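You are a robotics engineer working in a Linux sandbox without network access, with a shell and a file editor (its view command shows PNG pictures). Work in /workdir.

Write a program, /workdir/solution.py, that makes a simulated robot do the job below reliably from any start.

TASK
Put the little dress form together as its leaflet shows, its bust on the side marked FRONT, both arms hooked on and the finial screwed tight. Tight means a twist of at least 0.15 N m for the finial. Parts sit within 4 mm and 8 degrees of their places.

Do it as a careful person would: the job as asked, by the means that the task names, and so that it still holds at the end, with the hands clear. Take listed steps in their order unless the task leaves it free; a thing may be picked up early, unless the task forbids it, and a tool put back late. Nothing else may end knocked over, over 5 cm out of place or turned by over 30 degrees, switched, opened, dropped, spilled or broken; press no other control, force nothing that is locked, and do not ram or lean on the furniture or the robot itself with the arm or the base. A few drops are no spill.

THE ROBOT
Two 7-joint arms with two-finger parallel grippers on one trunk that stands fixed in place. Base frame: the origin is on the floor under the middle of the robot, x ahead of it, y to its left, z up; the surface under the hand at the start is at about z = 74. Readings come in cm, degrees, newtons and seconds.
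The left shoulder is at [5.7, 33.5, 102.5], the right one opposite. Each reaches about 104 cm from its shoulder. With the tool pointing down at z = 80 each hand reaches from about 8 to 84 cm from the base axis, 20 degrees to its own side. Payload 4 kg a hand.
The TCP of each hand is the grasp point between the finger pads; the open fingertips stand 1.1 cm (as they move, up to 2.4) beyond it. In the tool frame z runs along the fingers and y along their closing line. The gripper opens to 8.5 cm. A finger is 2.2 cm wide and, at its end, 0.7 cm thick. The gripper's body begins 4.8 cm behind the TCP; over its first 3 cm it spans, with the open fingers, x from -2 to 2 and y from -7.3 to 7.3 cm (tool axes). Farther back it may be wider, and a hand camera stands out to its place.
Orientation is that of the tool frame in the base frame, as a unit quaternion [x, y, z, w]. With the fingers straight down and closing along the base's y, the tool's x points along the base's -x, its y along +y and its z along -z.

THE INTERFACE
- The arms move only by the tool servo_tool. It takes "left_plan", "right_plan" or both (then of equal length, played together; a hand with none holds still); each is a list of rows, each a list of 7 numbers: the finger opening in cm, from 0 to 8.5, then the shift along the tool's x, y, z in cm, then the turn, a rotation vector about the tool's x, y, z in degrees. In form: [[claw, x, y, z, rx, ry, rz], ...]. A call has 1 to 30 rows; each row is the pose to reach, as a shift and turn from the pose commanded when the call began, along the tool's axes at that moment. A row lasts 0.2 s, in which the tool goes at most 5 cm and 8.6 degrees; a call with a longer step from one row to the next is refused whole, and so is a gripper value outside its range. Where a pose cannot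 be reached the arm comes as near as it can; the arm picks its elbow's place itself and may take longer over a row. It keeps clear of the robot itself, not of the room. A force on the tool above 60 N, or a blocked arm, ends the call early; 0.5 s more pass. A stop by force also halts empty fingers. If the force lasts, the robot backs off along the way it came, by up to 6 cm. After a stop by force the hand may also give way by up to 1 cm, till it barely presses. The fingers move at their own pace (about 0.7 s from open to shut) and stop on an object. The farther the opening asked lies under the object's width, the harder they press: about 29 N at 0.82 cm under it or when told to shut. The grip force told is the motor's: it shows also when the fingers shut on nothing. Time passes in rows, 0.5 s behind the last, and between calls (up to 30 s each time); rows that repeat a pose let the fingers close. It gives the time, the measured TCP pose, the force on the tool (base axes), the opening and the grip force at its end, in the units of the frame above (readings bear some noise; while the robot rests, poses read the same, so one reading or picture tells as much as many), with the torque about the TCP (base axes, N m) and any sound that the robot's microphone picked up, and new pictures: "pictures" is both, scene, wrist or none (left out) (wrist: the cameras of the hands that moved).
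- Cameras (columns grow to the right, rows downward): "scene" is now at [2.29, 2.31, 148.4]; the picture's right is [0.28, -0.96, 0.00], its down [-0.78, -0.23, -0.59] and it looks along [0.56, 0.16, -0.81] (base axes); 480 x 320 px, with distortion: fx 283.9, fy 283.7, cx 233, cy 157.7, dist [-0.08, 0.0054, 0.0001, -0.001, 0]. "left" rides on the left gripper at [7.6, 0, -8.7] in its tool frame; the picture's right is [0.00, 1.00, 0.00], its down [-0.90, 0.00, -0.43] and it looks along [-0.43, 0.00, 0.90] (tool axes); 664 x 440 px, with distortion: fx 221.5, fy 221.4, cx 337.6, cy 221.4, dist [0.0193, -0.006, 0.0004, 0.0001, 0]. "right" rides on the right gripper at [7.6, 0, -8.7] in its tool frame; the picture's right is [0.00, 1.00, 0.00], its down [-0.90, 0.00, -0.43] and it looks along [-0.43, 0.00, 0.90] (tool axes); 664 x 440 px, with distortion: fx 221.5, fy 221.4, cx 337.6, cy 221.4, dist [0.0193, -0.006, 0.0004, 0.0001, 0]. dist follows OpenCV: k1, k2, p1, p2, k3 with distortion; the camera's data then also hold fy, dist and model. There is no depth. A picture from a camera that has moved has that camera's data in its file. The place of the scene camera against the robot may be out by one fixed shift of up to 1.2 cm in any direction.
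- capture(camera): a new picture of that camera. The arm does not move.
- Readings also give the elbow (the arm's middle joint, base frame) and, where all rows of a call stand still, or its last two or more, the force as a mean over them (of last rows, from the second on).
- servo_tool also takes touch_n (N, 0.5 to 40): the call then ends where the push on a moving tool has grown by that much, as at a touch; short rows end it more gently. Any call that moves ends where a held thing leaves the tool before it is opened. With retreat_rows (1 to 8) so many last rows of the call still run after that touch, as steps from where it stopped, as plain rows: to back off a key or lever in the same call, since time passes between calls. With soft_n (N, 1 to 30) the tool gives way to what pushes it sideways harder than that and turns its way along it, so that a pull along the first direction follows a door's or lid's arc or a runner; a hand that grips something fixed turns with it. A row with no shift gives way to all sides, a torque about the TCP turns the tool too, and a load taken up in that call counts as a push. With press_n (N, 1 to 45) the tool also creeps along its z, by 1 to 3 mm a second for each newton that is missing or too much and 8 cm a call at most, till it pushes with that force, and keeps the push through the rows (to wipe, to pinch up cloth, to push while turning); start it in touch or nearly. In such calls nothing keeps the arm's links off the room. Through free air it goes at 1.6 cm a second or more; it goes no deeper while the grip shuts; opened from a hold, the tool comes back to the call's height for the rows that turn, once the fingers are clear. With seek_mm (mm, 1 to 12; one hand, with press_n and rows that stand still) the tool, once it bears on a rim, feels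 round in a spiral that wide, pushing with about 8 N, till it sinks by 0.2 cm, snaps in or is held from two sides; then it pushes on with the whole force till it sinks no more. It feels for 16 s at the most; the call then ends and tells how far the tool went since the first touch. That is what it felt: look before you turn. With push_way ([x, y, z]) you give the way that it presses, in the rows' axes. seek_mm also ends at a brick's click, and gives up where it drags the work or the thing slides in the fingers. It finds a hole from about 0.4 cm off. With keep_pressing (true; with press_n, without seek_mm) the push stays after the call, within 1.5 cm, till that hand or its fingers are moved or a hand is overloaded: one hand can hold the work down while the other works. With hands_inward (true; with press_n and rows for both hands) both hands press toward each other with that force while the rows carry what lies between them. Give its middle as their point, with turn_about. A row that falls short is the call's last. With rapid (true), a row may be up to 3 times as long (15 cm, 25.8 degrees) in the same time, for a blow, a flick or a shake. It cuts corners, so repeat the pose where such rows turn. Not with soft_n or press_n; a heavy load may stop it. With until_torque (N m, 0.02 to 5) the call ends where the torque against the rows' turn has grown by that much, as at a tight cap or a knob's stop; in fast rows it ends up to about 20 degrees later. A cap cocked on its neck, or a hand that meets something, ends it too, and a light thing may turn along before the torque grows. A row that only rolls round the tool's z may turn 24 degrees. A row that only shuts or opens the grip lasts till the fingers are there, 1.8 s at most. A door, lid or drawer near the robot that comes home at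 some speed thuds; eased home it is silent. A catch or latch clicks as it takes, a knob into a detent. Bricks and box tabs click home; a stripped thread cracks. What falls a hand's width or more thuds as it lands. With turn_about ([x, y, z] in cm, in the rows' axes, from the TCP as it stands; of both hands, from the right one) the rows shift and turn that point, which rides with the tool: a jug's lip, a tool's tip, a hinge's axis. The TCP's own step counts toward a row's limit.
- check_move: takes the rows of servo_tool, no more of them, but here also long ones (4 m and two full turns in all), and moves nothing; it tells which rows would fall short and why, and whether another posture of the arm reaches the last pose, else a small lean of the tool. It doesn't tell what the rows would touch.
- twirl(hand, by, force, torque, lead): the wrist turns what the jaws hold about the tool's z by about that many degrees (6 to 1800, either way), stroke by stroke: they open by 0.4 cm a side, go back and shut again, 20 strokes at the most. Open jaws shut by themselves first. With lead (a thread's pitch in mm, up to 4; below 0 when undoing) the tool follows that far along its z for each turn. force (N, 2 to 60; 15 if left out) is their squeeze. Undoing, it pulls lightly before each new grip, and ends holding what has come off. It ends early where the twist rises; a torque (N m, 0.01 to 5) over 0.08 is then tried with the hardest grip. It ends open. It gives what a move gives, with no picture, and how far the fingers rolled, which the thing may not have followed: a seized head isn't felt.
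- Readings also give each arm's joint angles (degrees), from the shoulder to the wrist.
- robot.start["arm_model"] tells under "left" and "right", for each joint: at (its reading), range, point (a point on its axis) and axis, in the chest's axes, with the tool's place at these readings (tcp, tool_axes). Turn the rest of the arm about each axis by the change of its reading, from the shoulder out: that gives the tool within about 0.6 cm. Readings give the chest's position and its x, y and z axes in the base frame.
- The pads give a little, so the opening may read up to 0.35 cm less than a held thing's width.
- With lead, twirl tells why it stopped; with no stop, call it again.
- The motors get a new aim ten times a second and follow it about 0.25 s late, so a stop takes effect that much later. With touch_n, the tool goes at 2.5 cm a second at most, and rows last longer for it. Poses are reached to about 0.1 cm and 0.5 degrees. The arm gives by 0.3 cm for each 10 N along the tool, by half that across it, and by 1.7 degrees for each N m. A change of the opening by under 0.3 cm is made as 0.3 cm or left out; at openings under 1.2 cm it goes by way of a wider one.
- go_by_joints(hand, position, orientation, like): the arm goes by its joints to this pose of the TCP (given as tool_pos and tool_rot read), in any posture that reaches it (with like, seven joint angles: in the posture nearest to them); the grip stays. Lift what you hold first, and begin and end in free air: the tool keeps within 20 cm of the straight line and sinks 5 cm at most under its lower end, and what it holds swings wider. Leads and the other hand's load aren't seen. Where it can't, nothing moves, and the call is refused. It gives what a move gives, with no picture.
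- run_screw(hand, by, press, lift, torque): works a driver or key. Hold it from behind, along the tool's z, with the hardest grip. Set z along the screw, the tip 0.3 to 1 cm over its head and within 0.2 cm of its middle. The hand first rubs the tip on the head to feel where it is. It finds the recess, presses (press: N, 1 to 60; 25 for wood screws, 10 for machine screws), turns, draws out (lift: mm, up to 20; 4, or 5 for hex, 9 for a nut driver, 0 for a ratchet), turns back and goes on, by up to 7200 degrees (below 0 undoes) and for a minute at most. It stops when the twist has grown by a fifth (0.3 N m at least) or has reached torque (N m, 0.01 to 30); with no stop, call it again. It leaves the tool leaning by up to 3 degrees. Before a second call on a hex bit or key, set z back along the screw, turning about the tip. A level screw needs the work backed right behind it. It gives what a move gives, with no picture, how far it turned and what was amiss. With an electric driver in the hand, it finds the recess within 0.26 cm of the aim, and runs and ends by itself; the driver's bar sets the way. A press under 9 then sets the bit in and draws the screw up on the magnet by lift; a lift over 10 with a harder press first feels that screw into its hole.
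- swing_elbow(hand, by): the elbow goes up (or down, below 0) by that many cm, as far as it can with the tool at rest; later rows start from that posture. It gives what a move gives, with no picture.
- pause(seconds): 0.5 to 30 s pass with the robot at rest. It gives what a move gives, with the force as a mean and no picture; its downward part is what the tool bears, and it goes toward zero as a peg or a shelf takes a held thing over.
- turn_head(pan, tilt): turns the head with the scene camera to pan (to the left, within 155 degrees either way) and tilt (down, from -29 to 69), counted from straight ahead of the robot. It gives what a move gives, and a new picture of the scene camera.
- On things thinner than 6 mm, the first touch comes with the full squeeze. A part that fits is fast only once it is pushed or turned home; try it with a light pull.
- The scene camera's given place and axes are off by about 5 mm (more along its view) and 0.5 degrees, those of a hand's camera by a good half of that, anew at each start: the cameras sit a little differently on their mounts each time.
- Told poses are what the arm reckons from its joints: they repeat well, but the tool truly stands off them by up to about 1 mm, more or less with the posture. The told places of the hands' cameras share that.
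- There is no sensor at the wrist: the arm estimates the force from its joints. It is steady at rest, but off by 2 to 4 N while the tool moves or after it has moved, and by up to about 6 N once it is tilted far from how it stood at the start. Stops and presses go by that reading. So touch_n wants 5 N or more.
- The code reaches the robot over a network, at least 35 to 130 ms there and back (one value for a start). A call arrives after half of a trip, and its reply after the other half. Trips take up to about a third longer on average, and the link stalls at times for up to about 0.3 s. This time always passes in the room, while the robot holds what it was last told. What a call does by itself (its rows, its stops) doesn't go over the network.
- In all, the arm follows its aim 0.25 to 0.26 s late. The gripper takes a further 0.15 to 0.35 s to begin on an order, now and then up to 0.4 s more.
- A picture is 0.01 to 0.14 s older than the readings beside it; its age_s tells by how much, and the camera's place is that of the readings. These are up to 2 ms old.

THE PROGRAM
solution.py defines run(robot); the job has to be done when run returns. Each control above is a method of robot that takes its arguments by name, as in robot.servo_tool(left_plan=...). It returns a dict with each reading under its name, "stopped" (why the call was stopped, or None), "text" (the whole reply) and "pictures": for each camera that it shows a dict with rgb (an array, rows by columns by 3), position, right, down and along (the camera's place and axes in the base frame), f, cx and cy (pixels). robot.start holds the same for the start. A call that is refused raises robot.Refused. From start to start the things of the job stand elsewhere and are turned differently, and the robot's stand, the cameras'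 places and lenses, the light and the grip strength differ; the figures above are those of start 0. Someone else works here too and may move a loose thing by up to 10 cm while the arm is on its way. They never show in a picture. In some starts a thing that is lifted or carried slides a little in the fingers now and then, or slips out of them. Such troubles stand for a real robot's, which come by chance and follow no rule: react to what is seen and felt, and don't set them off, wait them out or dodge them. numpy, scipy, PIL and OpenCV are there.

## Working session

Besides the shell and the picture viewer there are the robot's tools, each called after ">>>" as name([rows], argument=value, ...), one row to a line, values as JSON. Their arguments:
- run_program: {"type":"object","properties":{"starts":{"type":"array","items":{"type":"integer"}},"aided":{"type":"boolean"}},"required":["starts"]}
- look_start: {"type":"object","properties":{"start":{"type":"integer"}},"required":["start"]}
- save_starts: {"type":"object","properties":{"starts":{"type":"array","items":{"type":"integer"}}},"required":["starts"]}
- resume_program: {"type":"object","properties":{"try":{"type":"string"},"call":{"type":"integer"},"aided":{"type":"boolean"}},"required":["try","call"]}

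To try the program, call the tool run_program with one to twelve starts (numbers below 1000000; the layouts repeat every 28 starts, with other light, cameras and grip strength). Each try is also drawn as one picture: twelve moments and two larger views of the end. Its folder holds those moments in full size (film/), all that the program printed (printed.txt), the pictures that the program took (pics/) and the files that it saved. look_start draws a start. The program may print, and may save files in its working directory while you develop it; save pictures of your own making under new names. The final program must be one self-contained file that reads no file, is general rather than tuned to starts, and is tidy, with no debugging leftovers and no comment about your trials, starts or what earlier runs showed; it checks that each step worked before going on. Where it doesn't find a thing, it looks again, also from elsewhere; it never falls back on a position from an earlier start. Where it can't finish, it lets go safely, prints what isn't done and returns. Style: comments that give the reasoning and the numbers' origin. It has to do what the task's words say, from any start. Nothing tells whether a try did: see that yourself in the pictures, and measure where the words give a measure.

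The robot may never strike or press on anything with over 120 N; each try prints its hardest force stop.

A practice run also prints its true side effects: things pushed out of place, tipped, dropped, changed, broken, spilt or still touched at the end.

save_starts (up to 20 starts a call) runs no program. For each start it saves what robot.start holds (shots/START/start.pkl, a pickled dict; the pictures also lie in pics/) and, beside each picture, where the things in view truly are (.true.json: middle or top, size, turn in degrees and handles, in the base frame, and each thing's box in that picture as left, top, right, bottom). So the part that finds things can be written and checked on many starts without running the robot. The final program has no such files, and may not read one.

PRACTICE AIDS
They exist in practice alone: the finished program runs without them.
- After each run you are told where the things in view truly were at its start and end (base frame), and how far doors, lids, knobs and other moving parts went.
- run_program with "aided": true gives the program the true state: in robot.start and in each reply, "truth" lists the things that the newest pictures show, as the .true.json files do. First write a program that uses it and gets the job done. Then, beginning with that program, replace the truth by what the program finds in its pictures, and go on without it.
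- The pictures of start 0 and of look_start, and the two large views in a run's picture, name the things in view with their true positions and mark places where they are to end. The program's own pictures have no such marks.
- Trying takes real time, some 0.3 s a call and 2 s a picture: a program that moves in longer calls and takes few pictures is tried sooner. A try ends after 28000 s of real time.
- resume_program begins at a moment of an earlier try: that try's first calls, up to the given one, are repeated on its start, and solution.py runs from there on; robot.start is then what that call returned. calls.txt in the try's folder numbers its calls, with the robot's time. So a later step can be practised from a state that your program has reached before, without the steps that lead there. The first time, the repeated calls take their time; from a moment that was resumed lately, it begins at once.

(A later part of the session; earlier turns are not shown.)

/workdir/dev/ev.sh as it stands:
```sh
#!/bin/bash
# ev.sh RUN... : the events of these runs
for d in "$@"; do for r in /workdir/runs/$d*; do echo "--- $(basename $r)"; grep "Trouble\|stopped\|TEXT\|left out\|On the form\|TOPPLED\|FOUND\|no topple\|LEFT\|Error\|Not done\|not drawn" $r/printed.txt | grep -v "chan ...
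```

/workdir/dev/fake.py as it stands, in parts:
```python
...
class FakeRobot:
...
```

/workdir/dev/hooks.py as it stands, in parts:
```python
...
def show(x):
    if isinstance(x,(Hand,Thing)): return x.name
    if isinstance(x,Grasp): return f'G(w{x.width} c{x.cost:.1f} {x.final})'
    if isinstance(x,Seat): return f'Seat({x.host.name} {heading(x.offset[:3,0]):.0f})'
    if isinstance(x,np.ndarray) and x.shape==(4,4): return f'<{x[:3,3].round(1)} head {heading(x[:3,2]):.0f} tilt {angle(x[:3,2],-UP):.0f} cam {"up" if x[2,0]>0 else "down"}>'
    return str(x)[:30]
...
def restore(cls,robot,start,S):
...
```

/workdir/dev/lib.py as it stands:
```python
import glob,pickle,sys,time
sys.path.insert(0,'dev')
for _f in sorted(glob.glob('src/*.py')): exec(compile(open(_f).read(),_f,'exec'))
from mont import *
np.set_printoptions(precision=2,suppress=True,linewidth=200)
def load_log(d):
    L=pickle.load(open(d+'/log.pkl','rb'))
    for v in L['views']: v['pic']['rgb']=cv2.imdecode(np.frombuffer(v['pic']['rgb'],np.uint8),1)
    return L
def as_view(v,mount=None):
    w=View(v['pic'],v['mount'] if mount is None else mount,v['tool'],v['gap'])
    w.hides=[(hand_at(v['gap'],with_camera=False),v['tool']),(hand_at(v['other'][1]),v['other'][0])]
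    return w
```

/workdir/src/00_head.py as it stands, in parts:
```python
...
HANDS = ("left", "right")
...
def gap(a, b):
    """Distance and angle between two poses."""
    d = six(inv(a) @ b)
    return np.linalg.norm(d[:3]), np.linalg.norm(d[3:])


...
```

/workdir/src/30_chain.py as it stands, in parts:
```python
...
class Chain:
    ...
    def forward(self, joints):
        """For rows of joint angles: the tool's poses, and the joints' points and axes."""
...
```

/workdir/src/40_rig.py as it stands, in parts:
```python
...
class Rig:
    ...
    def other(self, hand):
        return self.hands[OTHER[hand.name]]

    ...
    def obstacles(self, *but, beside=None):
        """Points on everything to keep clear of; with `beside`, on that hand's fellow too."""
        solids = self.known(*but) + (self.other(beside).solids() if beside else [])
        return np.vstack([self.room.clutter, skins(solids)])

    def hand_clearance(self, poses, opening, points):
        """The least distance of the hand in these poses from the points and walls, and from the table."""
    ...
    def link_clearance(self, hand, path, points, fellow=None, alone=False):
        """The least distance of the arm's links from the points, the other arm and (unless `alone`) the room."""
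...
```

```bash
cd /workdir; grep -n "" runs/026_start17/printed.txt | sed -n 1,70p | cut -c1-220; ls runs/026_start17
```

```text
1:[1 t=3 cpu=2] go_to left <[ 50.  20. 102.] head 90 tilt 0 cam down>
2:[4 t=10 cpu=2] go_to left <[ 67.  27. 100.] head 0 tilt 25 cam up>
3:[7 t=16 cpu=2] go_to left <[66.  6. 98.] head 0 tilt 30 cam up>
4:[10 t=21 cpu=3] go_to left <[52.  8. 96.] head 180 tilt 0 cam down>
5:[13 t=24 cpu=3] park left
6:[16 t=30 cpu=3] go_to right <[ 50. -20. 102.] head -90 tilt 0 cam down>
7:[19 t=36 cpu=3] go_to right <[ 67. -27. 100.] head 0 tilt 25 cam up>
8:[22 t=42 cpu=4] go_to right <[66. -6. 98.] head 0 tilt 30 cam up>
9:[25 t=47 cpu=4] go_to right <[52. -8. 96.] head -180 tilt 0 cam down>
10:[28 t=51 cpu=4] park right
11:foot [63.46 -9.97 75.34] tilt 0.0 yaw 180.0 | err [-0.04  0.03  0.04] true yaw -90.0 tilt 0
12:bust [ 75.68 -12.86  77.99] tilt 0.0 yaw 79.8 | err [-0.02  0.04 -0.01] true yaw 170.0 tilt 0
13:hip [47.02 -5.62 76.33] tilt 0.0 yaw 91.0 | err [0.02 0.08 0.03] true yaw 1.0 tilt 0
14:waist [56.32  2.54 75.35] tilt 0.0 yaw 121.4 | err [0.02 0.04 0.05] true yaw -149.0 tilt 0
15:pole [68.28 11.85 75.34] tilt 94.7 yaw 106.6 | err [-0.02  0.05 -0.06] true yaw 12.0 tilt 94
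16:arm 1 [ 55.6  -20.56  74.76] tilt 88.0 yaw -98.2 | err [-0.    0.04  0.06] true yaw -82.0 tilt 88
17:arm 2 [ 52.45 -30.38  74.77] tilt 88.1 yaw -97.1 | err [-0.05  0.02  0.07] true yaw -81.0 tilt 88
18:finial [ 72.28 -28.9   75.41] tilt 0.0 yaw 0.0 | err [-0.02  0.1   0.01] true yaw 62.0 tilt 0
19:cap [50.28 13.18 74.52] tilt 0.0 yaw -0.0 | err [-0.02 -0.02  0.02] true yaw 46.0 tilt 0
20:{'left': array([ 0.23,  0.01, -0.01, -0.09, -0.22,  0.  ]), 'right': array([ 0.1 ,  0.38,  0.37, -0.03,  0.13,  0.33])} back [ 83.  82.  83. 100. 100.  83.  83.  82.  82. 100. 100. 100. 100.  78.  78.] left 49.6000000
21:== state 30: pole
22:[30 t=55 cpu=102] pick pole right G(w1.0 c2.4 True)
23:[31 t=86 cpu=102] go_to right <[69.6  7.2 82.5] head 106 tilt 40 cam up>
24:  [36|v10] recheck pole: sup 0.45/235 ch [ 0.01 -0.11  0.02  0.01  0.29 -0.75] [68.18 11.81 75.36] tilt 95.0 yaw 105.7 | err [-0.12  0.01 -0.04] true yaw 12.0 tilt 94
25:Trouble: the pole is no longer where it lay.
26:== state 36: pole
27:[36 t=94 cpu=102] find_lost
28:[37 t=96 cpu=102] go_to left <[ 50.  20. 102.] head 90 tilt 0 cam down>
29:[40 t=102 cpu=102] go_to left <[ 67.  27. 100.] head 0 tilt 25 cam up>
30:[43 t=108 cpu=103] go_to left <[ 66.   6. 104.] head 0 tilt 30 cam up>
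31:[46 t=112 cpu=103] go_to left <[52.  8. 96.] head 180 tilt 0 cam down>
32:[49 t=116 cpu=103] park left
33:[52 t=121 cpu=103] go_to right <[ 50. -20. 102.] head -90 tilt 0 cam down>
34:[56 t=127 cpu=103] go_to right <[ 67. -27. 100.] head 0 tilt 25 cam up>
35:[59 t=133 cpu=104] go_to right <[66. -6. 98.] head 0 tilt 30 cam up>
36:[62 t=138 cpu=104] go_to right <[52. -8. 96.] head -180 tilt 0 cam down>
37:[65 t=142 cpu=104] park right
38:   FOUND pole [68.26 11.83 75.3 ] tilt 94.6 yaw 105.5 | err [-0.04  0.03 -0.1 ] true yaw 12.0 tilt 94 [1.   0.   0.08]
39:[67 t=145 cpu=134] pick pole right G(w1.0 c2.0 True)
40:[68 t=176 cpu=134] go_to right <[69.7  6.8 82.3] head 106 tilt 50 cam up>
41:  [73|v19] recheck pole: sup 0.54/209 ch [-0.02 -0.06  0.03  0.02  0.23 -0.44] [68.2  11.84 75.33] tilt 94.8 yaw 104.9 | err [-0.1   0.04 -0.07] true yaw 12.0 tilt 94
42:Trouble: the fingers shut to 1.4 cm at the pole.
43:== state 79: pole
44:[79 t=198 cpu=135] find_lost
45:[80 t=199 cpu=135] go_to left <[ 50.  20. 102.] head 90 tilt 0 cam down>
46:[83 t=205 cpu=135] go_to left <[ 67.  27. 100.] head 0 tilt 25 cam up>
47:[86 t=211 cpu=136] go_to left <[ 66.   6. 104.] head 0 tilt 30 cam up>
48:[89 t=217 cpu=136] go_to left <[52.  8. 96.] head 180 tilt 0 cam down>
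49:[92 t=220 cpu=136] park left
50:[95 t=226 cpu=136] go_to right <[ 50. -20. 102.] head -90 tilt 0 cam down>
51:[99 t=232 cpu=136] go_to right <[ 67. -27. 100.] head 0 tilt 25 cam up>
52:[102 t=239 cpu=137] go_to right <[66. -6. 98.] head 0 tilt 30 cam up>
53:[105 t=244 cpu=137] go_to right <[52. -8. 96.] head -180 tilt 0 cam down>
54:[108 t=248 cpu=137] park right
55:   FOUND pole [68.13 11.79 75.28] tilt 94.7 yaw 104.5 | err [-0.07 -0.01 -0.12] true yaw 11.0 tilt 94 [1.   0.   0.08]
56:[110 t=251 cpu=173] pick pole right G(w1.0 c2.0 True)
57:[111 t=282 cpu=173] go_to right <[69.4  6.7 82.3] head 104 tilt 50 cam up>
58:  [116|v28] recheck pole: sup 0.49/209 ch [-0.02 -0.03  0.03  0.01  0.3  -0.18] [68.09 11.8  75.31] tilt 95.0 yaw 104.2 | err [-0.11  0.   -0.09] true yaw 11.0 tilt 94
59:Trouble: the fingers shut to 1.4 cm at the pole.
60:== state 122: pole
61:[122 t=304 cpu=173] find_lost
62:[123 t=305 cpu=174] go_to left <[ 50.  20. 102.] head 90 tilt 0 cam down>
63:[126 t=310 cpu=174] go_to left <[ 67.  27. 100.] head 0 tilt 25 cam up>
64:[129 t=317 cpu=174] go_to left <[ 66.   6. 104.] head 0 tilt 30 cam up>
65:[132 t=321 cpu=174] go_to left <[52.  8. 96.] head 180 tilt 0 cam down>
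66:[135 t=324 cpu=174] park left
67:[138 t=330 cpu=175] go_to right <[ 50. -20. 102.] head -90 tilt 0 cam down>
68:[142 t=335 cpu=175] go_to right <[ 67. -27. 100.] head 0 tilt 25 cam up>
69:[145 t=342 cpu=175] go_to right <[66. -6. 98.] head 0 tilt 30 cam up>
70:[148 t=347 cpu=175] go_to right <[52. -8. 96.] head -180 tilt 0 cam down>
calls.txt
film
film.png
log.pkl
pics
printed.txt
solution.py
```

```bash
cd /workdir; grep -n "" runs/026_start14/printed.txt | grep -B14 -A8 -m1 "no clear way" | cut -c1-220; echo; grep -n "" runs/026_start21/printed.txt | grep -B12 -A14 -m1 "no clear way" | cut -c1-220
```

```text
343:  [615] miss arm 1: [ 0.04 -0.06 -0.05] [0.08 0.2 ]
344:  [617] lowered arm 1: -0.03 [ 0.7  3.1 14.3]
345:  [622|v145] form foot: sup 0.81/661 ch [-0.01  0.06 -0.01 -0.    0.   -0.16] [ 63.48 -10.08  75.33] tilt 0.6 yaw 179.9 | err [-0.02 -0.08  0.03] true yaw -90.0 tilt 0
346:  [622|v145] host arm 1: sup 0.66/101 ch [-0.    0.01 -0.01 -0.04 -0.01 -0.11] [63.43 -5.23 89.55] tilt 0.0 yaw 0.6 | err [-0.07  0.07  0.05] true yaw 90.0 tilt 3
347:== state 622: arm 2
348:[622 t=1337 cpu=334] pick arm 2 left G(w1.55 c0.7 False)
349:[623 t=1340 cpu=334] go_to left <[ 48.3 -28.4  82. ] head -58 tilt 19 cam down>
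350:  [629|v146] recheck arm 2: sup 0.87/151 ch [ 0.01  0.21 -0.03  0.09 -0.16  0.12] [ 47.98 -28.05  74.82] tilt 87.8 yaw -144.9 | err [-0.12 -0.15  0.12] true yaw -128.0 tilt 88
351:  [629|v146] recheck finial: sup 0.00/0 ch [0. 0. 0. 0. 0. 0.] [ 70.44 -28.3   75.44] tilt 0.0 yaw 0.0 | err [0.04 0.1  0.04] true yaw 171.0 tilt 0
352:  [635|v147] in hand arm 2: sup 0.90/161 ch [-0.06 -0.01  0.01  0.37 -0.03  0.08] [ 48.   -28.02  79.75] tilt 87.8 yaw -144.9 | err [-0.1  -0.12  0.05] true yaw -128.0 tilt 88
353:== state 635: arm 2
354:[635 t=1361 cpu=335] hand_over left <[49. 14. 85.] head -90 tilt 40 cam up> G(w1.8 c0.0 True)
355:[635 t=1361 cpu=335] go_to left <[49. 14. 85.] head -90 tilt 40 cam up>
356:[635 t=1361 cpu=337] park right [[  40.7    64.3   -38.7    54
357:Trouble: the right arm finds no clear way.
358:== state 635: arm 2
359:[635 t=1361 cpu=339] hand_over left <[49. 14. 85.] head -90 tilt 40 cam up> G(w1.8 c0.0 True)
360:[635 t=1361 cpu=339] go_to left <[49. 14. 85.] head -90 tilt 40 cam up>
361:[635 t=1361 cpu=342] park right [[  40.7    64.3   -38.7    54
362:Trouble: the right arm finds no clear way.
363:== state 635: arm 2
364:[635 t=1361 cpu=343] hand_over left <[49. 14. 85.] head -90 tilt 40 cam up> G(w1.8 c0.0 True)
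365:[635 t=1361 cpu=343] go_to left <[49. 14. 85.] head -90 tilt 40 cam up>

169:  [290|v67] form foot: sup 0.92/428 ch [ 0.    0.02 -0.    0.02  0.    0.08] [ 68.52 -10.01  75.38] tilt 0.1 yaw -179.8 | err [ 0.02 -0.01  0.08] true yaw -90.0 tilt 0
170:  [290|v67] in hand bust: sup 0.64/452 ch [-0.03 -0.01  0.02  0.12  0.03 -0.05] [ 68.32 -10.02 102.78] tilt 0.3 yaw -179.7 | err [ 0.02 -0.02 -0.02] true yaw -90.0 tilt 0
171:  [290|v67] host pole: sup 0.82/101 ch [ 0.   -0.01 -0.   -0.   -0.01 -0.09] [ 68.58 -10.04  86.45] tilt 0.1 yaw -179.8 | err [ 0.08 -0.04  0.05] true yaw 0.0 tilt 0
172:  [290|v67] load bust: sup 0.67/452 ch [-0.01 -0.01  0.01  0.08  0.03 -0.01] [ 68.34 -10.03 102.77] tilt 0.3 yaw -179.6 | err [ 0.04 -0.03 -0.03] true yaw -90.0 tilt 0
173:  [290] miss bust: [-0.02 -0.04 -0.03] [0.05 0.35]
174:  [294] lowered bust: -0.09 [-2.  -1.6 12.7]
175:  [299|v69] form foot: sup 0.74/644 ch [-0.01  0.04 -0.03  0.02  0.01 -0.22] [ 68.53 -10.04  75.35] tilt 0.1 yaw 180.0 | err [ 0.03 -0.04  0.05] true yaw -90.0 tilt 0
176:  [299|v69] host bust: sup 0.65/303 ch [ 0.03 -0.02 -0.02  0.02  0.01 -0.16] [ 68.31 -10.06  92.23] tilt 0.0 yaw 179.8 | err [ 0.01 -0.06  0.03] true yaw -90.0 tilt 0
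177:== state 299: arm 1
178:[299 t=695 cpu=224] pick arm 1 left G(w1.55 c0.0 False)
179:[300 t=698 cpu=224] go_to left <[ 53.1 -16.8  81.7] head -79 tilt 7 cam down>
180:[300 t=698 cpu=224] park right [[ 38.22  60.54 -17.58  52.1  
181:Trouble: the right arm finds no clear way.
182:== state 300: arm 1
183:[300 t=698 cpu=225] pick arm 1 left G(w1.55 c0.0 False)
184:[301 t=700 cpu=225] go_to left <[ 53.1 -16.8  81.7] head -79 tilt 7 cam down>
185:[301 t=700 cpu=225] park right [[ 38.22  60.54 -17.58  52.1  
186:Trouble: the right arm finds no clear way.
187:== state 301: arm 1
188:[301 t=700 cpu=226] pick arm 1 left G(w1.55 c0.0 False)
189:[302 t=702 cpu=226] go_to left <[ 53.1 -16.8  81.7] head -79 tilt 7 cam down>
190:[302 t=702 cpu=226] park right [[ 38.22  60.54 -17.58  52.1  
191:Trouble: the right arm finds no clear way.
192:== state 302: arm 1
193:[302 t=702 cpu=227] pick arm 1 left G(w1.55 c0.0 False)
194:[303 t=704 cpu=227] go_to left <[ 53.1 -16.8  81.7] head -79 tilt 7 cam down>
195:[303 t=704 cpu=227] park right [[ 38.22  60.54 -17.58  52.1  
```

```bash
cd /workdir; python3 dev/see.py 026_start17 10 19 raw; cp pics/see.png pics/a.png; python3 dev/see.py 026_start17 10 19 2 3
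```

```text
(no output)
```

View /workdir/pics/see.png

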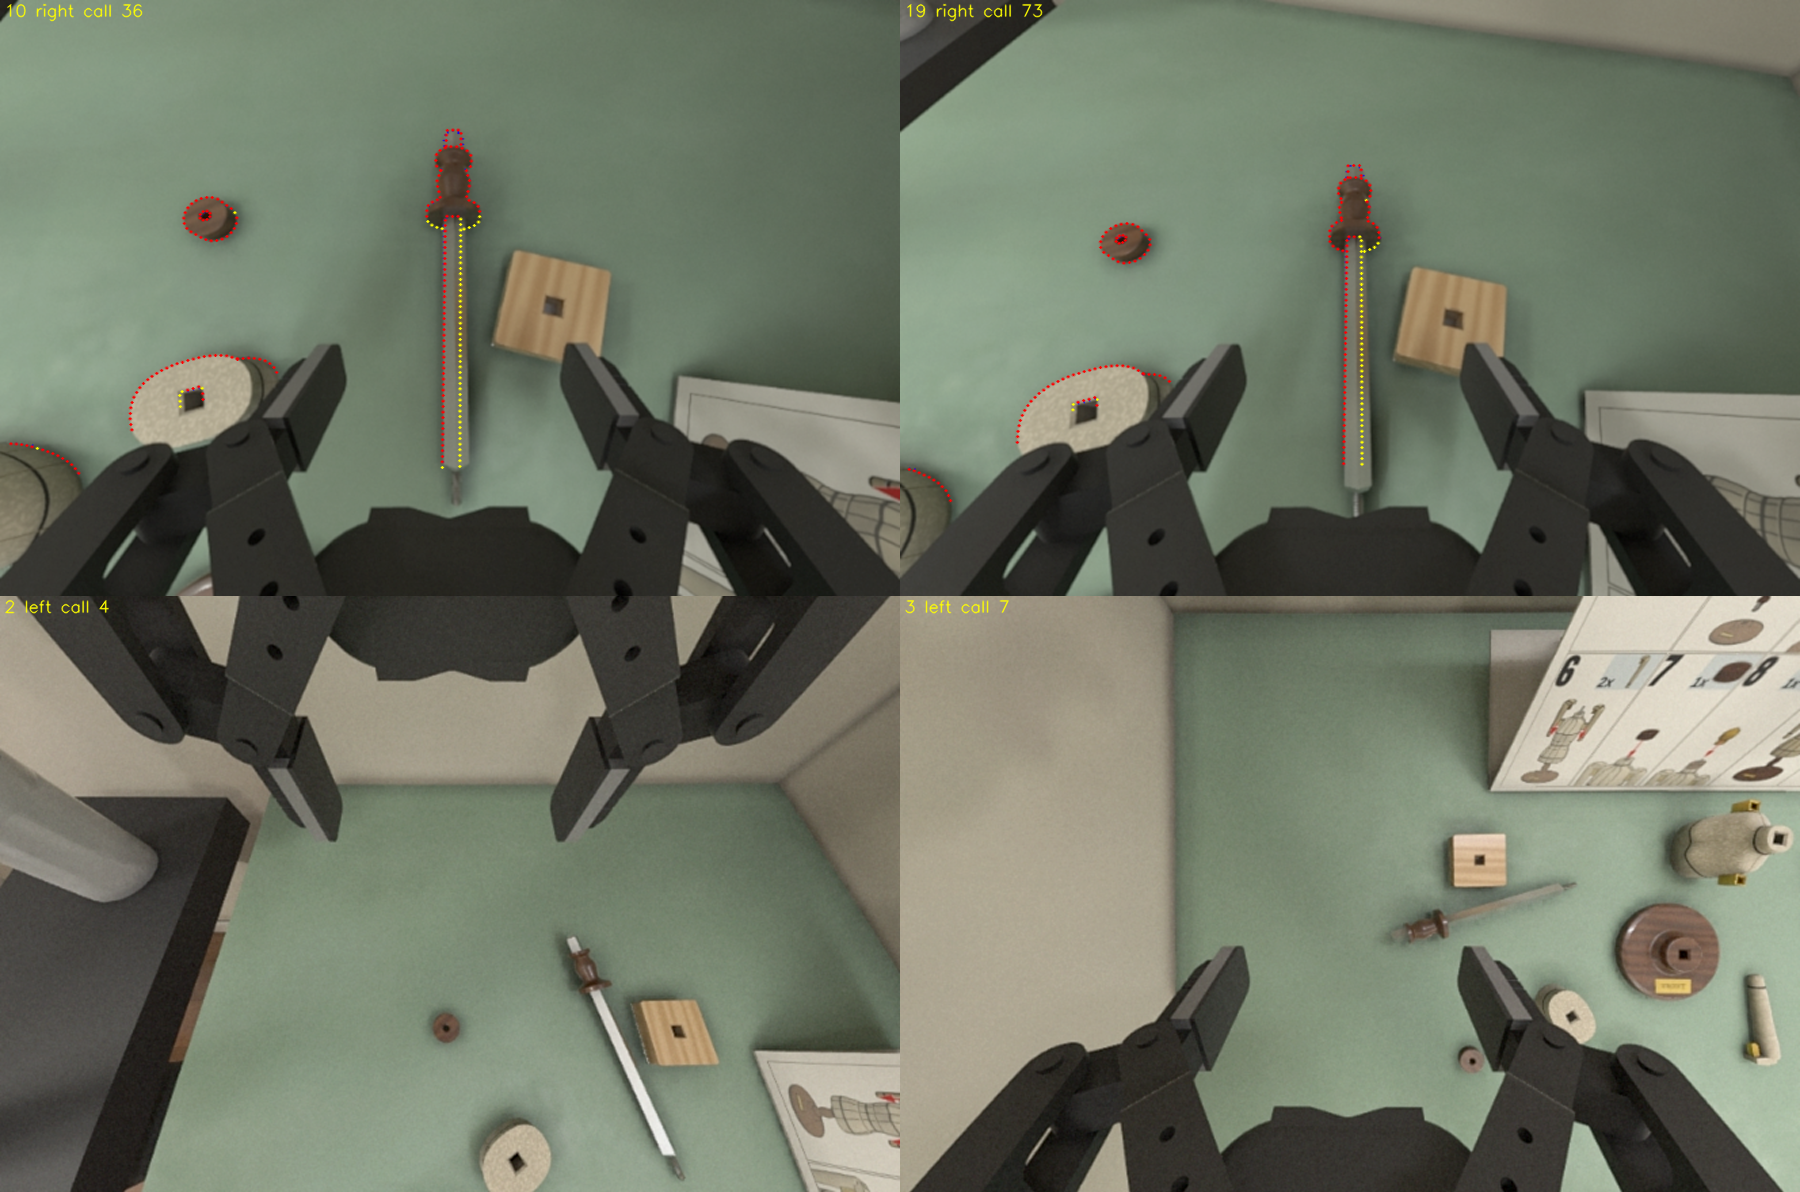

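```bash
cd /workdir; ls shots | tr '\n' ' '; python3 - <<'E'
import json,glob
for s in range(28):
    T={}
    for f in glob.glob(f'shots/{s}/pics/*.true.json'):
        d=json.load(open(f))
        for t in (d if isinstance(d,list) else d.get('things',d)):
            T[t['name']]=t
    p=T.get('square pole'); print(s,{k:p[k] for k in p if k not in('box','name')} if p else None)
E
cat dev/fake.py
```

```text
0 1 10 11 12 13 14 15 16 17 18 19 2 20 21 22 23 24 25 26 27 3 4 5 6 7 8 9 0 {'centre': [48.0, 4.9, 75.3], 'size': [3.6, 3.6, 23.2], 'yaw': -44.0, 'tilt': 95, 'foot_top_z': [72.5, 78.1]}
1 {'centre': [63.4, 26.2, 75.3], 'size': [3.6, 3.6, 23.2], 'yaw': 158.0, 'tilt': 95, 'foot_top_z': [72.5, 78.1]}
2 {'centre': [71.7, 5.7, 75.3], 'size': [3.6, 3.6, 23.2], 'yaw': -112.0, 'tilt': 95, 'foot_top_z': [72.5, 78.1]}
3 {'centre': [60.6, 28.5, 75.3], 'size': [3.6, 3.6, 23.2], 'yaw': 1.0, 'tilt': 95, 'foot_top_z': [72.5, 78.1]}
4 {'centre': [57.3, 16.8, 75.3], 'size': [3.6, 3.6, 23.2], 'yaw': 80.0, 'tilt': 95, 'foot_top_z': [72.5, 78.1]}
5 {'centre': [67.7, 37.6, 75.3], 'size': [3.6, 3.6, 23.2], 'yaw': 140.0, 'tilt': 95, 'foot_top_z': [72.5, 78.1]}
6 {'centre': [72.7, 25.3, 75.3], 'size': [3.6, 3.6, 23.2], 'yaw': 53.0, 'tilt': 95, 'foot_top_z': [72.5, 78.1]}
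7 {'centre': [36.7, 3.4, 75.3], 'size': [3.6, 3.6, 23.2], 'yaw': -36.0, 'tilt': 95, 'foot_top_z': [72.5, 78.1]}
8 {'centre': [77.5, 22.0, 75.3], 'size': [3.6, 3.6, 23.2], 'yaw': -178.0, 'tilt': 95, 'foot_top_z': [72.5, 78.1]}
9 {'centre': [73.4, 21.4, 75.3], 'size': [3.6, 3.6, 23.2], 'yaw': -51.0, 'tilt': 95, 'foot_top_z': [72.5, 78.1]}
10 {'centre': [61.8, 3.5, 75.3], 'size': [3.6, 3.6, 23.2], 'yaw': -92.0, 'tilt': 95, 'foot_top_z': [72.5, 78.1]}
11 {'centre': [75.0, 2.8, 75.7], 'size': [3.6, 3.6, 23.2], 'yaw': -44.0, 'tilt': 91, 'foot_top_z': [73.5, 77.9]}
12 {'centre': [43.4, 15.4, 75.3], 'size': [3.6, 3.6, 23.2], 'yaw': -52.0, 'tilt': 95, 'foot_top_z': [72.5, 78.1]}
13 {'centre': [47.7, 13.3, 75.3], 'size': [3.6, 3.6, 23.2], 'yaw': 77.0, 'tilt': 95, 'foot_top_z': [72.5, 78.1]}
14 {'centre': [70.8, 3.3, 75.7], 'size': [3.6, 3.6, 23.2], 'yaw': -40.0, 'tilt': 91, 'foot_top_z': [73.8, 77.7]}
15 {'centre': [52.6, 9.3, 75.3], 'size': [3.6, 3.6, 23.2], 'yaw': -33.0, 'tilt': 95, 'foot_top_z': [72.5, 78.1]}
16 {'centre': [71.1, 9.2, 75.3], 'size': [3.6, 3.6, 23.2], 'yaw': -77.0, 'tilt': 95, 'foot_top_z': [72.5, 78.1]}
17 {'centre': [68.3, 11.8, 75.4], 'size': [3.6, 3.6, 23.2], 'yaw': 12.0, 'tilt': 94, 'foot_top_z': [72.0, 78.8]}
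18 {'centre': [74.5, 24.7, 75.3], 'size': [3.6, 3.6, 23.2], 'yaw': 65.0, 'tilt': 95, 'foot_top_z': [72.5, 78.1]}
19 {'centre': [74.6, -6.1, 75.3], 'size': [3.6, 3.6, 23.2], 'yaw': 162.0, 'tilt': 95, 'foot_top_z': [72.5, 78.1]}
20 {'centre': [78.1, -1.3, 75.3], 'size': [3.6, 3.6, 23.2], 'yaw': 25.0, 'tilt': 95, 'foot_top_z': [72.3, 78.3]}
21 {'centre': [65.2, 26.5, 75.3], 'size': [3.6, 3.6, 23.2], 'yaw': -112.0, 'tilt': 95, 'foot_top_z': [72.5, 78.1]}
22 {'centre': [51.7, 5.0, 75.3], 'size': [3.6, 3.6, 23.2], 'yaw': 107.0, 'tilt': 95, 'foot_top_z': [72.5, 78.1]}
23 {'centre': [53.4, 6.8, 75.3], 'size': [3.6, 3.6, 23.2], 'yaw': -4.0, 'tilt': 95, 'foot_top_z': [72.5, 78.1]}
24 {'centre': [50.1, 12.0, 75.3], 'size': [3.6, 3.6, 23.2], 'yaw': -110.0, 'tilt': 95, 'foot_top_z': [72.5, 78.1]}
25 {'centre': [60.7, 12.6, 75.3], 'size': [3.6, 3.6, 23.2], 'yaw': -156.0, 'tilt': 95, 'foot_top_z': [72.5, 78.1]}
26 {'centre': [68.2, 2.2, 75.3], 'size': [3.6, 3.6, 23.2], 'yaw': -136.0, 'tilt': 95, 'foot_top_z': [72.5, 78.1]}
27 {'centre': [74.7, 25.5, 75.3], 'size': [3.6, 3.6, 23.2], 'yaw': -115.0, 'tilt': 95, 'foot_top_z': [72.5, 78.1]}
# planner test without the simulator: python3 dev/fake.py seed0 seed1 [move] ; layout = seed % 28
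import os; os.environ['OMP_NUM_THREADS']=os.environ['OPENBLAS_NUM_THREADS']='1'
exec(open('dev/lib.py').read()); exec(open('dev/hooks.py').read())
import json,io,contextlib
cv2.setNumThreads(1)
if not os.path.exists('dev/room.pkl'):
    L=pickle.load(open('runs/020_start16/log.pkl','rb')); pickle.dump(L['states'][32]['room'],open('dev/room.pkl','wb'))
ROOM=pickle.load(open('dev/room.pkl','rb'))
class FakeRobot:
    class Refused(Exception): pass
    def __init__(s,start):
        s.start=start; s.ch={h:Chain(start,h) for h in HANDS}; s.q={h:np.array(start[h+'_joint angles'],float) for h in HANDS}
        s.aim={h:s.ch[h].forward(s.q[h])[0][0] for h in HANDS}; s.gap={h:8.5 for h in HANDS}; s.stop={h:0 for h in HANDS}; s.t=0; s.watch=None
    def reply(s):
        r=dict(stopped=None,time_s=s.t,text='')
        for h in HANDS:
            p=s.ch[h].forward(s.q[h])[0][0]
            r.update({h+'_tool_pos':p[:3,3],h+'_tool_rot':Rotation.from_matrix(p[:3,:3]).as_quat(),h+'_joint angles':s.q[h].copy(),h+'_grip_width':s.gap[h],h+'_wrist_force':[0,0,0],h+'_wrist_torque':[0,0,0],h+'_grasp_force':0})
        return r
    def servo_tool(s,pictures=None,**k):
        for h in HANDS:
            rows=k.get(h+'_plan')
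            if not rows: continue
            base=s.aim[h]; prev=np.zeros(6); path=[]
            assert len(rows)<=30
            for row in rows:
                d,a=gap(from_six(prev),from_six(row[1:])); prev=row[1:]
                if d>5 or a>8.6: raise s.Refused(f'long row {d:.1f} {a:.1f}')
                s.aim[h]=base@from_six(row[1:]); s.gap[h]=max(row[0],s.stop[h])
                q=s.ch[h].solve(s.aim[h],s.q[h],10)[0][0]; s.q[h]=q.clip(s.ch[h].low,s.ch[h].high); path.append(s.q[h])
            if s.gap[h]>s.stop[h]+0.1: s.stop[h]=0
            s.t+=0.2*len(rows)+0.8
        return s.reply()
    def go_by_joints(s,hand,position,orientation,like):
        s.t+=1+np.abs(s.q[hand]-like).max()/15; s.q[hand]=np.array(like); s.aim[hand]=s.ch[hand].forward(like)[0][0]
        return s.reply()
better_reversed=lambda *a:-1
def layout(n,rng,move):
    T={}
    for f in glob.glob(f'shots/{n%28}/pics/*.true.json'):
        t=json.load(open(f))
        for x in (t if isinstance(t,list) else t['things']):
            if x['name'] in TRUE: T[(TRUE[x['name']],*x['centre'])]=x
    P={}; arms=0
    for (kind,*c),x in T.items():
        name=kind
        if kind=='arm': arms+=1; name=f'arm {arms}'
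        if kind in ('pole','arm'):
            rest=resting(kind,RESTS[kind][rng.integers(len(RESTS[kind]))]); rest=turn(z=x['yaw']+90-heading(rest[:3,2]))@rest
            P[name]=shift(c[0],c[1],74)@rest
            if kind=='pole' and x['tilt']<94: P[name]=shift(*c)@turn(z=x['yaw']+90)@turn(y=x['tilt'])@shift(z=-POLE_TOP/2)
        else: P[name]=shift(c[0],c[1],74)@turn(z=x['yaw']-90)@resting(kind,STANDING)
    return P
def back_of(s,n):
    f=f'dev/back_{n}.npy'
    if not os.path.exists(f):
        vs=[_view_of(s,h,s.robot.start['pictures'][h.name]) for h in s.hands.values()]; adjust([],vs,(12,8,5,3),mounts=[h.mount for h in s.hands.values()])
        np.save(f,Room(Hull(vs,74.0)).back)
    return np.load(f)
class Fake(Fitter):
    def __init__(s,n,move):
        s.rng=np.random.default_rng(n); s.moving=move; s.n=n
        Fitter.__init__(s,FakeRobot(pickle.load(open(f'shots/{n%28}/start.pkl','rb'))))
        for name,p in layout(n,s.rng,move).items(): s.things[name].pose=p
        d=s.things['foot'].pose[:3,3]-(68.5,0,74); s.room=Room.__new__(Room); s.room.__dict__.update(ROOM)
        s.room.clutter=ROOM['clutter']+d; s.room.back=back_of(s,n%28); s.room.left+=d[1]; s.hidden={}; s.moved=set()
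        for h in s.hands.values(): s.park(h)
    def look(s,hand): s.robot.t+=0.2
    def recheck(s,view,thing):
        if thing.name not in s.moved and s.rng.random()<s.moving:
            for _ in range(200):
                a=s.rng.uniform(0,360); m=thing.middle; p=shift(*put(turn(z=a),(s.rng.uniform(4,10),0,0)))@shift(*m)@turn(z=s.rng.uniform(-20,20))@shift(*-m)@thing.pose
                sk=put(p,thing.solid.skin)
                if cKDTree(s.obstacles(thing)).query(sk)[0].min()>1 and s.room.distance(sk)[1].min()>1 and sk[:,0].min()>30: break
            s.moved.add(thing.name); s.hidden[thing.name]=p; thing.pose=None; raise Moved(f'(moved {thing.name} to {put(p,thing.solid.middle)})')
        s.moved.add(thing.name)
    def find_lost(s):
        if SWEEP:
            for hand in s.hands.values():
                if not hand.load: s.sweep(hand,STATIONS)
        for n in list(s.hidden): s.things[n].pose=s.hidden.pop(n)
    def check_grasp(s,*a): return True
    def measure(s,*a): return True
    def close_on(s,hand,grasp): s.robot.stop[hand.name]=grasp.width-0.1; return Fitter.close_on(s,hand,grasp)
    def press_home(s,hand,way): s.move_free(hand,shift(*way)@hand.aim); return 0
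    def start_thread(s,hand,way): Fitter.start_thread(s,hand,way); return 0
    def run_down(s,hand,grasp,seat):
        s.things['finial'].pose=shift(z=-THREAD+0.01)@s.things['finial'].pose; s.move_free(hand,shift(z=-THREAD+0.01)@hand.aim); Fitter.run_down(s,hand,grasp,seat); return 0.3
    def note(s,*a): pass
    def travel(s,hand,joints,alone=False):
        S=state_of(s)
        try: Fitter.travel(s,hand,joints,alone)
        except Trouble:
            if not hasattr(s,'dumped'): s.dumped=1; pickle.dump((s.robot.start,state_of(s),hand.name,joints),open(f'/tmp/way_{s.n}.pkl','wb'))
            raise
    def advance(s,thing):
        S=state_of(s)
        try: Fitter.advance(s,thing)
        except Moved: raise
        except Trouble:
            if not hasattr(s,'dumped2'): s.dumped2=1; pickle.dump((s.robot.start,S,thing.name),open(f'/tmp/adv_{s.n}.pkl','wb'))
            raise
SWEEP=True; PATIENCE=6
def trial(n,move):
    out=io.StringIO(); t=time.process_time(); NCALL[0]=0; LOG['states'].clear()
    with contextlib.redirect_stdout(out):
        try:
            w=Fake(n,move); left=list(itertools.dropwhile(lambda name: fit_part(w,w.things[name]),ORDER)); clear_hands(w)
        except Exception: traceback.print_exc(file=out); left='CRASH'
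    s=out.getvalue(); open(f'/tmp/fake_{n}.txt','w').write(s)
    tr=[l for l in s.splitlines() if not l.startswith(('[','==',' '))]
    print(n,'LEFT' if left else 'ok',left[:1] if left else '',f'cpu {time.process_time()-t:.0f} t {w.robot.t:.0f} put {s.count("put_down")} ho {s.count("hand_over")}',*dict.fromkeys(tr),flush=True)
    return w
if __name__=='__main__' and len(sys.argv)>1:
    for n in eval(sys.argv[1]): trial(n,float(sys.argv[2]))
```

```bash
cd /workdir; cat > dev/dbg_park.py <<'E'
exec(open('dev/fake.py').read().split("if __name__")[0])
run_,call_=sys.argv[1],int(sys.argv[2])
L=pickle.load(open(f'runs/{run_}/log.pkl','rb')); S=L['states'][call_]
r=FakeRobot(L['start'])
for h in HANDS: r.q[h]=S['hands'][h]['joints'].copy(); r.aim[h]=S['hands'][h]['aim']; r.gap[h]=S['hands'][h]['gap']
w=restore(Fitter,r,L['start'],S)
for h in w.hands.values():
    pts=w.obstacles(beside=h); path=h.joints[None]; poses=h.chain.forward(path)[0]
    print(h.name,show(h.tool),h.joints,'load',h.load and h.load.name)
    print('  link',w.link_clearance(h,path,pts,w.other(h).joints),'alone',w.link_clearance(h,path,pts),'hand',w.hand_clearance(poses,h.gap,pts), h.chain.forward(path)[1][0][[1,3,5]])
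E
python3 dev/dbg_park.py 026_start14 635; python3 dev/dbg_park.py 026_start21 300; grep -n "" runs/026_start21/printed.txt | sed -n 195,205p | cut -c1-200;  grep -n "" runs/026_start14/printed.txt | sed -n 325,343p | cut -c1-200
```

```text
left <[ 48.3 -28.6  81.9] head -59 tilt 19 cam down> [ 40.7  64.3 -38.7  54.9  42.5  52.5 140.5] load arm 2
  link 2.993733946581836 alone 10.18677485954602 hand (5.0, np.float64(5.247674524127206)) [[  6.37  33.41 102.49]
 [ 35.07   8.9  121.09]
 [ 43.04 -19.86 111.21]]
right <[52.6 -3.3 93.3] head -15 tilt 78 cam up> [  57.7   50.4  -10.6  112.7   98.5   83.2 -161.3] load None
  link 2.993733946581836 alone 5.368781613508919 hand (5.0, np.float64(15.97363528617143)) [[  6.45 -33.28 102.49]
 [ 23.76  -5.95 129.4 ]
 [ 23.39   4.62  99.79]]
left <[ 62.  -13.8  95.7] head 30 tilt 78 cam up> [  65.7   72.4    4.6   42.    73.3   87.2 -114. ] load None
  link 1.694738589666617 alone 1.694738589666617 hand (np.float64(3.0), np.float64(18.35266849555967)) [[  6.5   33.25 102.49]
 [ 23.01  -3.32 115.17]
 [ 35.74 -28.97 102.18]]
right <[ 65.6  -8.4 102.3] head -30 tilt 28 cam down> [ 23.8  40.  -21.6  62.2  42.   73.6 100.2] load None
  link 7.530031190913185 alone 15.190692712034966 hand (np.float64(3.0), np.float64(26.928559083864712)) [[  6.23 -33.46 102.49]
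 [ 30.83 -22.66 134.87]
 [ 53.02  -1.02 129.63]]
195:[303 t=704 cpu=227] park right [[ 38.22  60.54 -17.58  52.1  
196:  [310|v70] recheck arm 1: sup 0.90/132 ch [ 0.02 -0.04  0.04  0.09 -0.01 -0.04] [ 52.18 -16.8   74.81] tilt 88.3 yaw -78.5 | err [-0.02 -0.    0.11] true yaw -64.0 tilt 88
197:  [316|v71] in hand arm 1: sup 0.91/86 ch [-0.09 -0.   -0.08 -0.09  1.03  0.03] [ 52.27 -16.7   79.88] tilt 88.8 yaw -74.5 | err [0.07 0.   0.18] true yaw -64.0 tilt 88
198:== state 316: arm 1
199:[316 t=726 cpu=228] hand_over left <[49.  0. 85.] head -90 tilt 40 cam down> G(w1.8 c0.0 True)
200:[316 t=726 cpu=228] go_to left <[49.  0. 85.] head -90 tilt 40 cam down>
201:[319 t=733 cpu=228] go_to right <[47.8 -9.7 90.6] head 103 tilt 52 cam up>
202:  [325|v73] in hand arm 1: sup 0.94/144 ch [ 0.07  0.02  0.02 -0.09 -0.44 -0.43] [48.14 -1.35 83.7 ] tilt 61.0 yaw -90.1 | err [0.04 0.05 0.1 ] true yaw -33.0 tilt 61
203:  [334|v75] in hand arm 1: sup 0.92/187 ch [-0.03  0.01  0.01 -0.54 -0.15 -1.11] [48.13 -1.35 83.69] tilt 60.5 yaw -91.6 | err [ 0.03  0.05 -0.01] true yaw -33.0 tilt 60
204:[334 t=762 cpu=229] park left
205:== state 335: arm 1
325:== state 601: arm 1
326:[601 t=1302 cpu=329] insert left Seat(bust 180)
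327:[601 t=1302 cpu=329] go_to left <[63.4 -2.9 98.3] head -89 tilt 50 cam up>
328:[603 t=1307 cpu=330] go_to right <[52.6 -3.2 93.3] head -15 tilt 78 cam up>
329:  [609|v139] form foot: sup 0.80/479 ch [ 0.02  0.09 -0.02 -0.    0.01 -0.31] [ 63.43 -10.    75.38] tilt 0.6 yaw -179.8 | err [-0.07 -0.    0.08] true yaw -90.0 tilt 0
330:  [609|v139] in hand arm 1: sup 0.88/124 ch [ 0.02  0.02 -0.03  0.13 -0.06 -0.  ] [63.34 -5.02 93.44] tilt 0.5 yaw 1.1 | err [-0.06  0.08  0.04] true yaw 90.0 tilt 0
331:  [609|v139] host bust: sup 0.78/244 ch [ 0.   -0.01 -0.01  0.02  0.03  0.1 ] [ 63.2  -10.02  92.24] tilt 0.1 yaw -179.2 | err [-0.   -0.02  0.04] true yaw -89.0 tilt 0
332:  [609|v139] load arm 1: sup 0.88/123 ch [ 0.01  0.02 -0.04  0.11 -0.05 -0.01] [63.34 -5.03 93.43] tilt 0.4 yaw 1.1 | err [-0.06  0.07  0.03] true yaw 90.0 tilt 0
333:  [609] miss arm 1: [ 0.03 -0.13 -1.74] [1.75 0.44]
334:  [612|v141] form foot: sup 0.81/491 ch [-0.04  0.02 -0.02 -0.    0.   -0.01] [ 63.47 -10.02  75.35] tilt 0.6 yaw -179.8 | err [-0.03 -0.02  0.05] true yaw -90.0 tilt 0
335:  [612|v141] in hand arm 1: sup 0.81/113 ch [-0.02  0.    0.01 -0.05 -0.12  0.  ] [63.45 -5.26 91.69] tilt 0.0 yaw 0.8 | err [-0.05  0.04 -0.01] true yaw 90.0 tilt 0
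336:  [612|v141] host bust: sup 0.79/246 ch [-0.   -0.01 -0.01  0.    0.03  0.17] [ 63.24 -10.02  92.2 ] tilt 0.1 yaw -179.0 | err [-0.06 -0.02 -0.  ] true yaw -89.0 tilt 0
337:  [612|v141] load arm 1: sup 0.83/110 ch [-0.    0.   -0.01 -0.05 -0.13  0.  ] [63.46 -5.24 91.67] tilt 0.0 yaw 0.8 | err [-0.04  0.06 -0.03] true yaw 90.0 tilt 0
338:  [612] miss arm 1: [-0.04  0.07 -0.02] [0.08 0.2 ]
339:  [615|v143] form foot: sup 0.82/491 ch [-0.    0.01 -0.02 -0.    0.   -0.14] [ 63.47 -10.02  75.34] tilt 0.6 yaw -180.0 | err [-0.03 -0.02  0.04] true yaw -90.0 tilt 0
340:  [615|v143] in hand arm 1: sup 0.82/117 ch [-0.03  0.01  0.02  0.11  0.06 -0.01] [63.37 -5.14 91.68] tilt 0.1 yaw 0.7 | err [-0.03  0.06 -0.02] true yaw 90.0 tilt 0
341:  [615|v143] host bust: sup 0.79/248 ch [-0.   -0.01 -0.01 -0.01  0.01  0.08] [ 63.24 -10.03  92.17] tilt 0.1 yaw -179.1 | err [-0.06 -0.03 -0.03] true yaw -89.0 tilt 0
342:  [615|v143] load arm 1: sup 0.85/114 ch [-0.01 -0.   -0.    0.08  0.02  0.  ] [63.38 -5.12 91.67] tilt 0.0 yaw 0.7 | err [-0.02  0.08 -0.03] true yaw 90.0 tilt 0
343:  [615] miss arm 1: [ 0.04 -0.06 -0.05] [0.08 0.2 ]
```

```bash
cd /workdir; N=8 W=150 dev/ev.sh 025_start; N=40 W=190 dev/ev.sh 026_start19 026_start22
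```

```text
--- 025_start0
LEFT []
--- 025_start10
Trouble: the finial is no longer where it lay.
LEFT []
--- 025_start2
      3 Trouble: the pole has shifted in the fingers.
  [115] go_by_joints stopped: stopped (right hand): the held thing left the tool; the commanded pose is now the measured one {'left': array([-0.7,  1.
  [115] TEXT heard: thud
Trouble: the hip has slipped out of the right hand.
Trouble: the waist is no longer where it lay.
LEFT []
--- 025_start3
  [41] servo_tool stopped: stopped in row 5 (right hand): the held thing left the tool; the commanded pose is now the measured one {'left': array([-1.
Trouble: the pole has slipped out of the right hand.
LEFT []
--- 025_start4
Trouble: the hip is no longer where it lay.
LEFT []
--- 025_start5
LEFT []
--- 025_start6
Trouble: the hip has shifted in the fingers.
  [146] servo_tool stopped: stopped in row 7 (right hand): the held thing left the tool; the commanded pose is now the measured one {'left': array([-0
Trouble: the waist has slipped out of the right hand.
LEFT []
--- 025_start7
LEFT []
--- 025_start8
Trouble: the hip has shifted in the fingers.
Trouble: the finial stands -0.02 cm over the cap and takes 0.17 N m.
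LEFT []
--- 025_start9
Trouble: the hip is no longer where it lay.
  [111] go_by_joints stopped: stopped (left hand): the held thing left the tool; the commanded pose is now the measured one {'left': array([-2. , -0.4
Trouble: the hip has slipped out of the left hand.
      9 Trouble: no way is found to take the hip.
LEFT ['hip', 'waist', 'bust', 'arm 1', 'arm 2', 'cap', 'finial']
--- 026_start19
      4 no topple
TOPPLED finial (1, 0, -0.27) at [44.   -7.   75.25]
   FOUND finial [32.41 -7.64 75.45] tilt 0.0 yaw 0.0 | err [ 0.31 -0.14  0.15] true yaw -109.0 tilt 137 [-0. -0. -1.]
  [450] TEXT heard: thud
Trouble: the finial is not seen on the form.
   FOUND finial [49.98 30.51 75.24] tilt 75.1 yaw 179.6 | err [-0.02  0.01  0.04] true yaw 83.0 tilt 87 [ 0.97  0.   -0.26]
--- 026_start22
      2 no topple
TOPPLED finial (1, 0, -0.27) at [ 44.   -14.    75.25]
   FOUND finial [ 43.59 -21.29  75.24] tilt 74.8 yaw 83.0 | err [-0.21 -0.09 -0.06] true yaw -117.0 tilt 137 [ 0.97 -0.   -0.26]
  [435] TEXT heard: thud, thud
  [436] TEXT heard: thud, thud
Trouble: the finial is not seen on the form.
   FOUND finial [ 60.33 -50.39  75.25] tilt 74.9 yaw 96.6 | err [ 43.53 -68.49  74.05] true yaw 104.0 tilt 76 [ 0.97 -0.   -0.26]
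     18 Trouble: no way is found to take the finial.
LEFT finial
```

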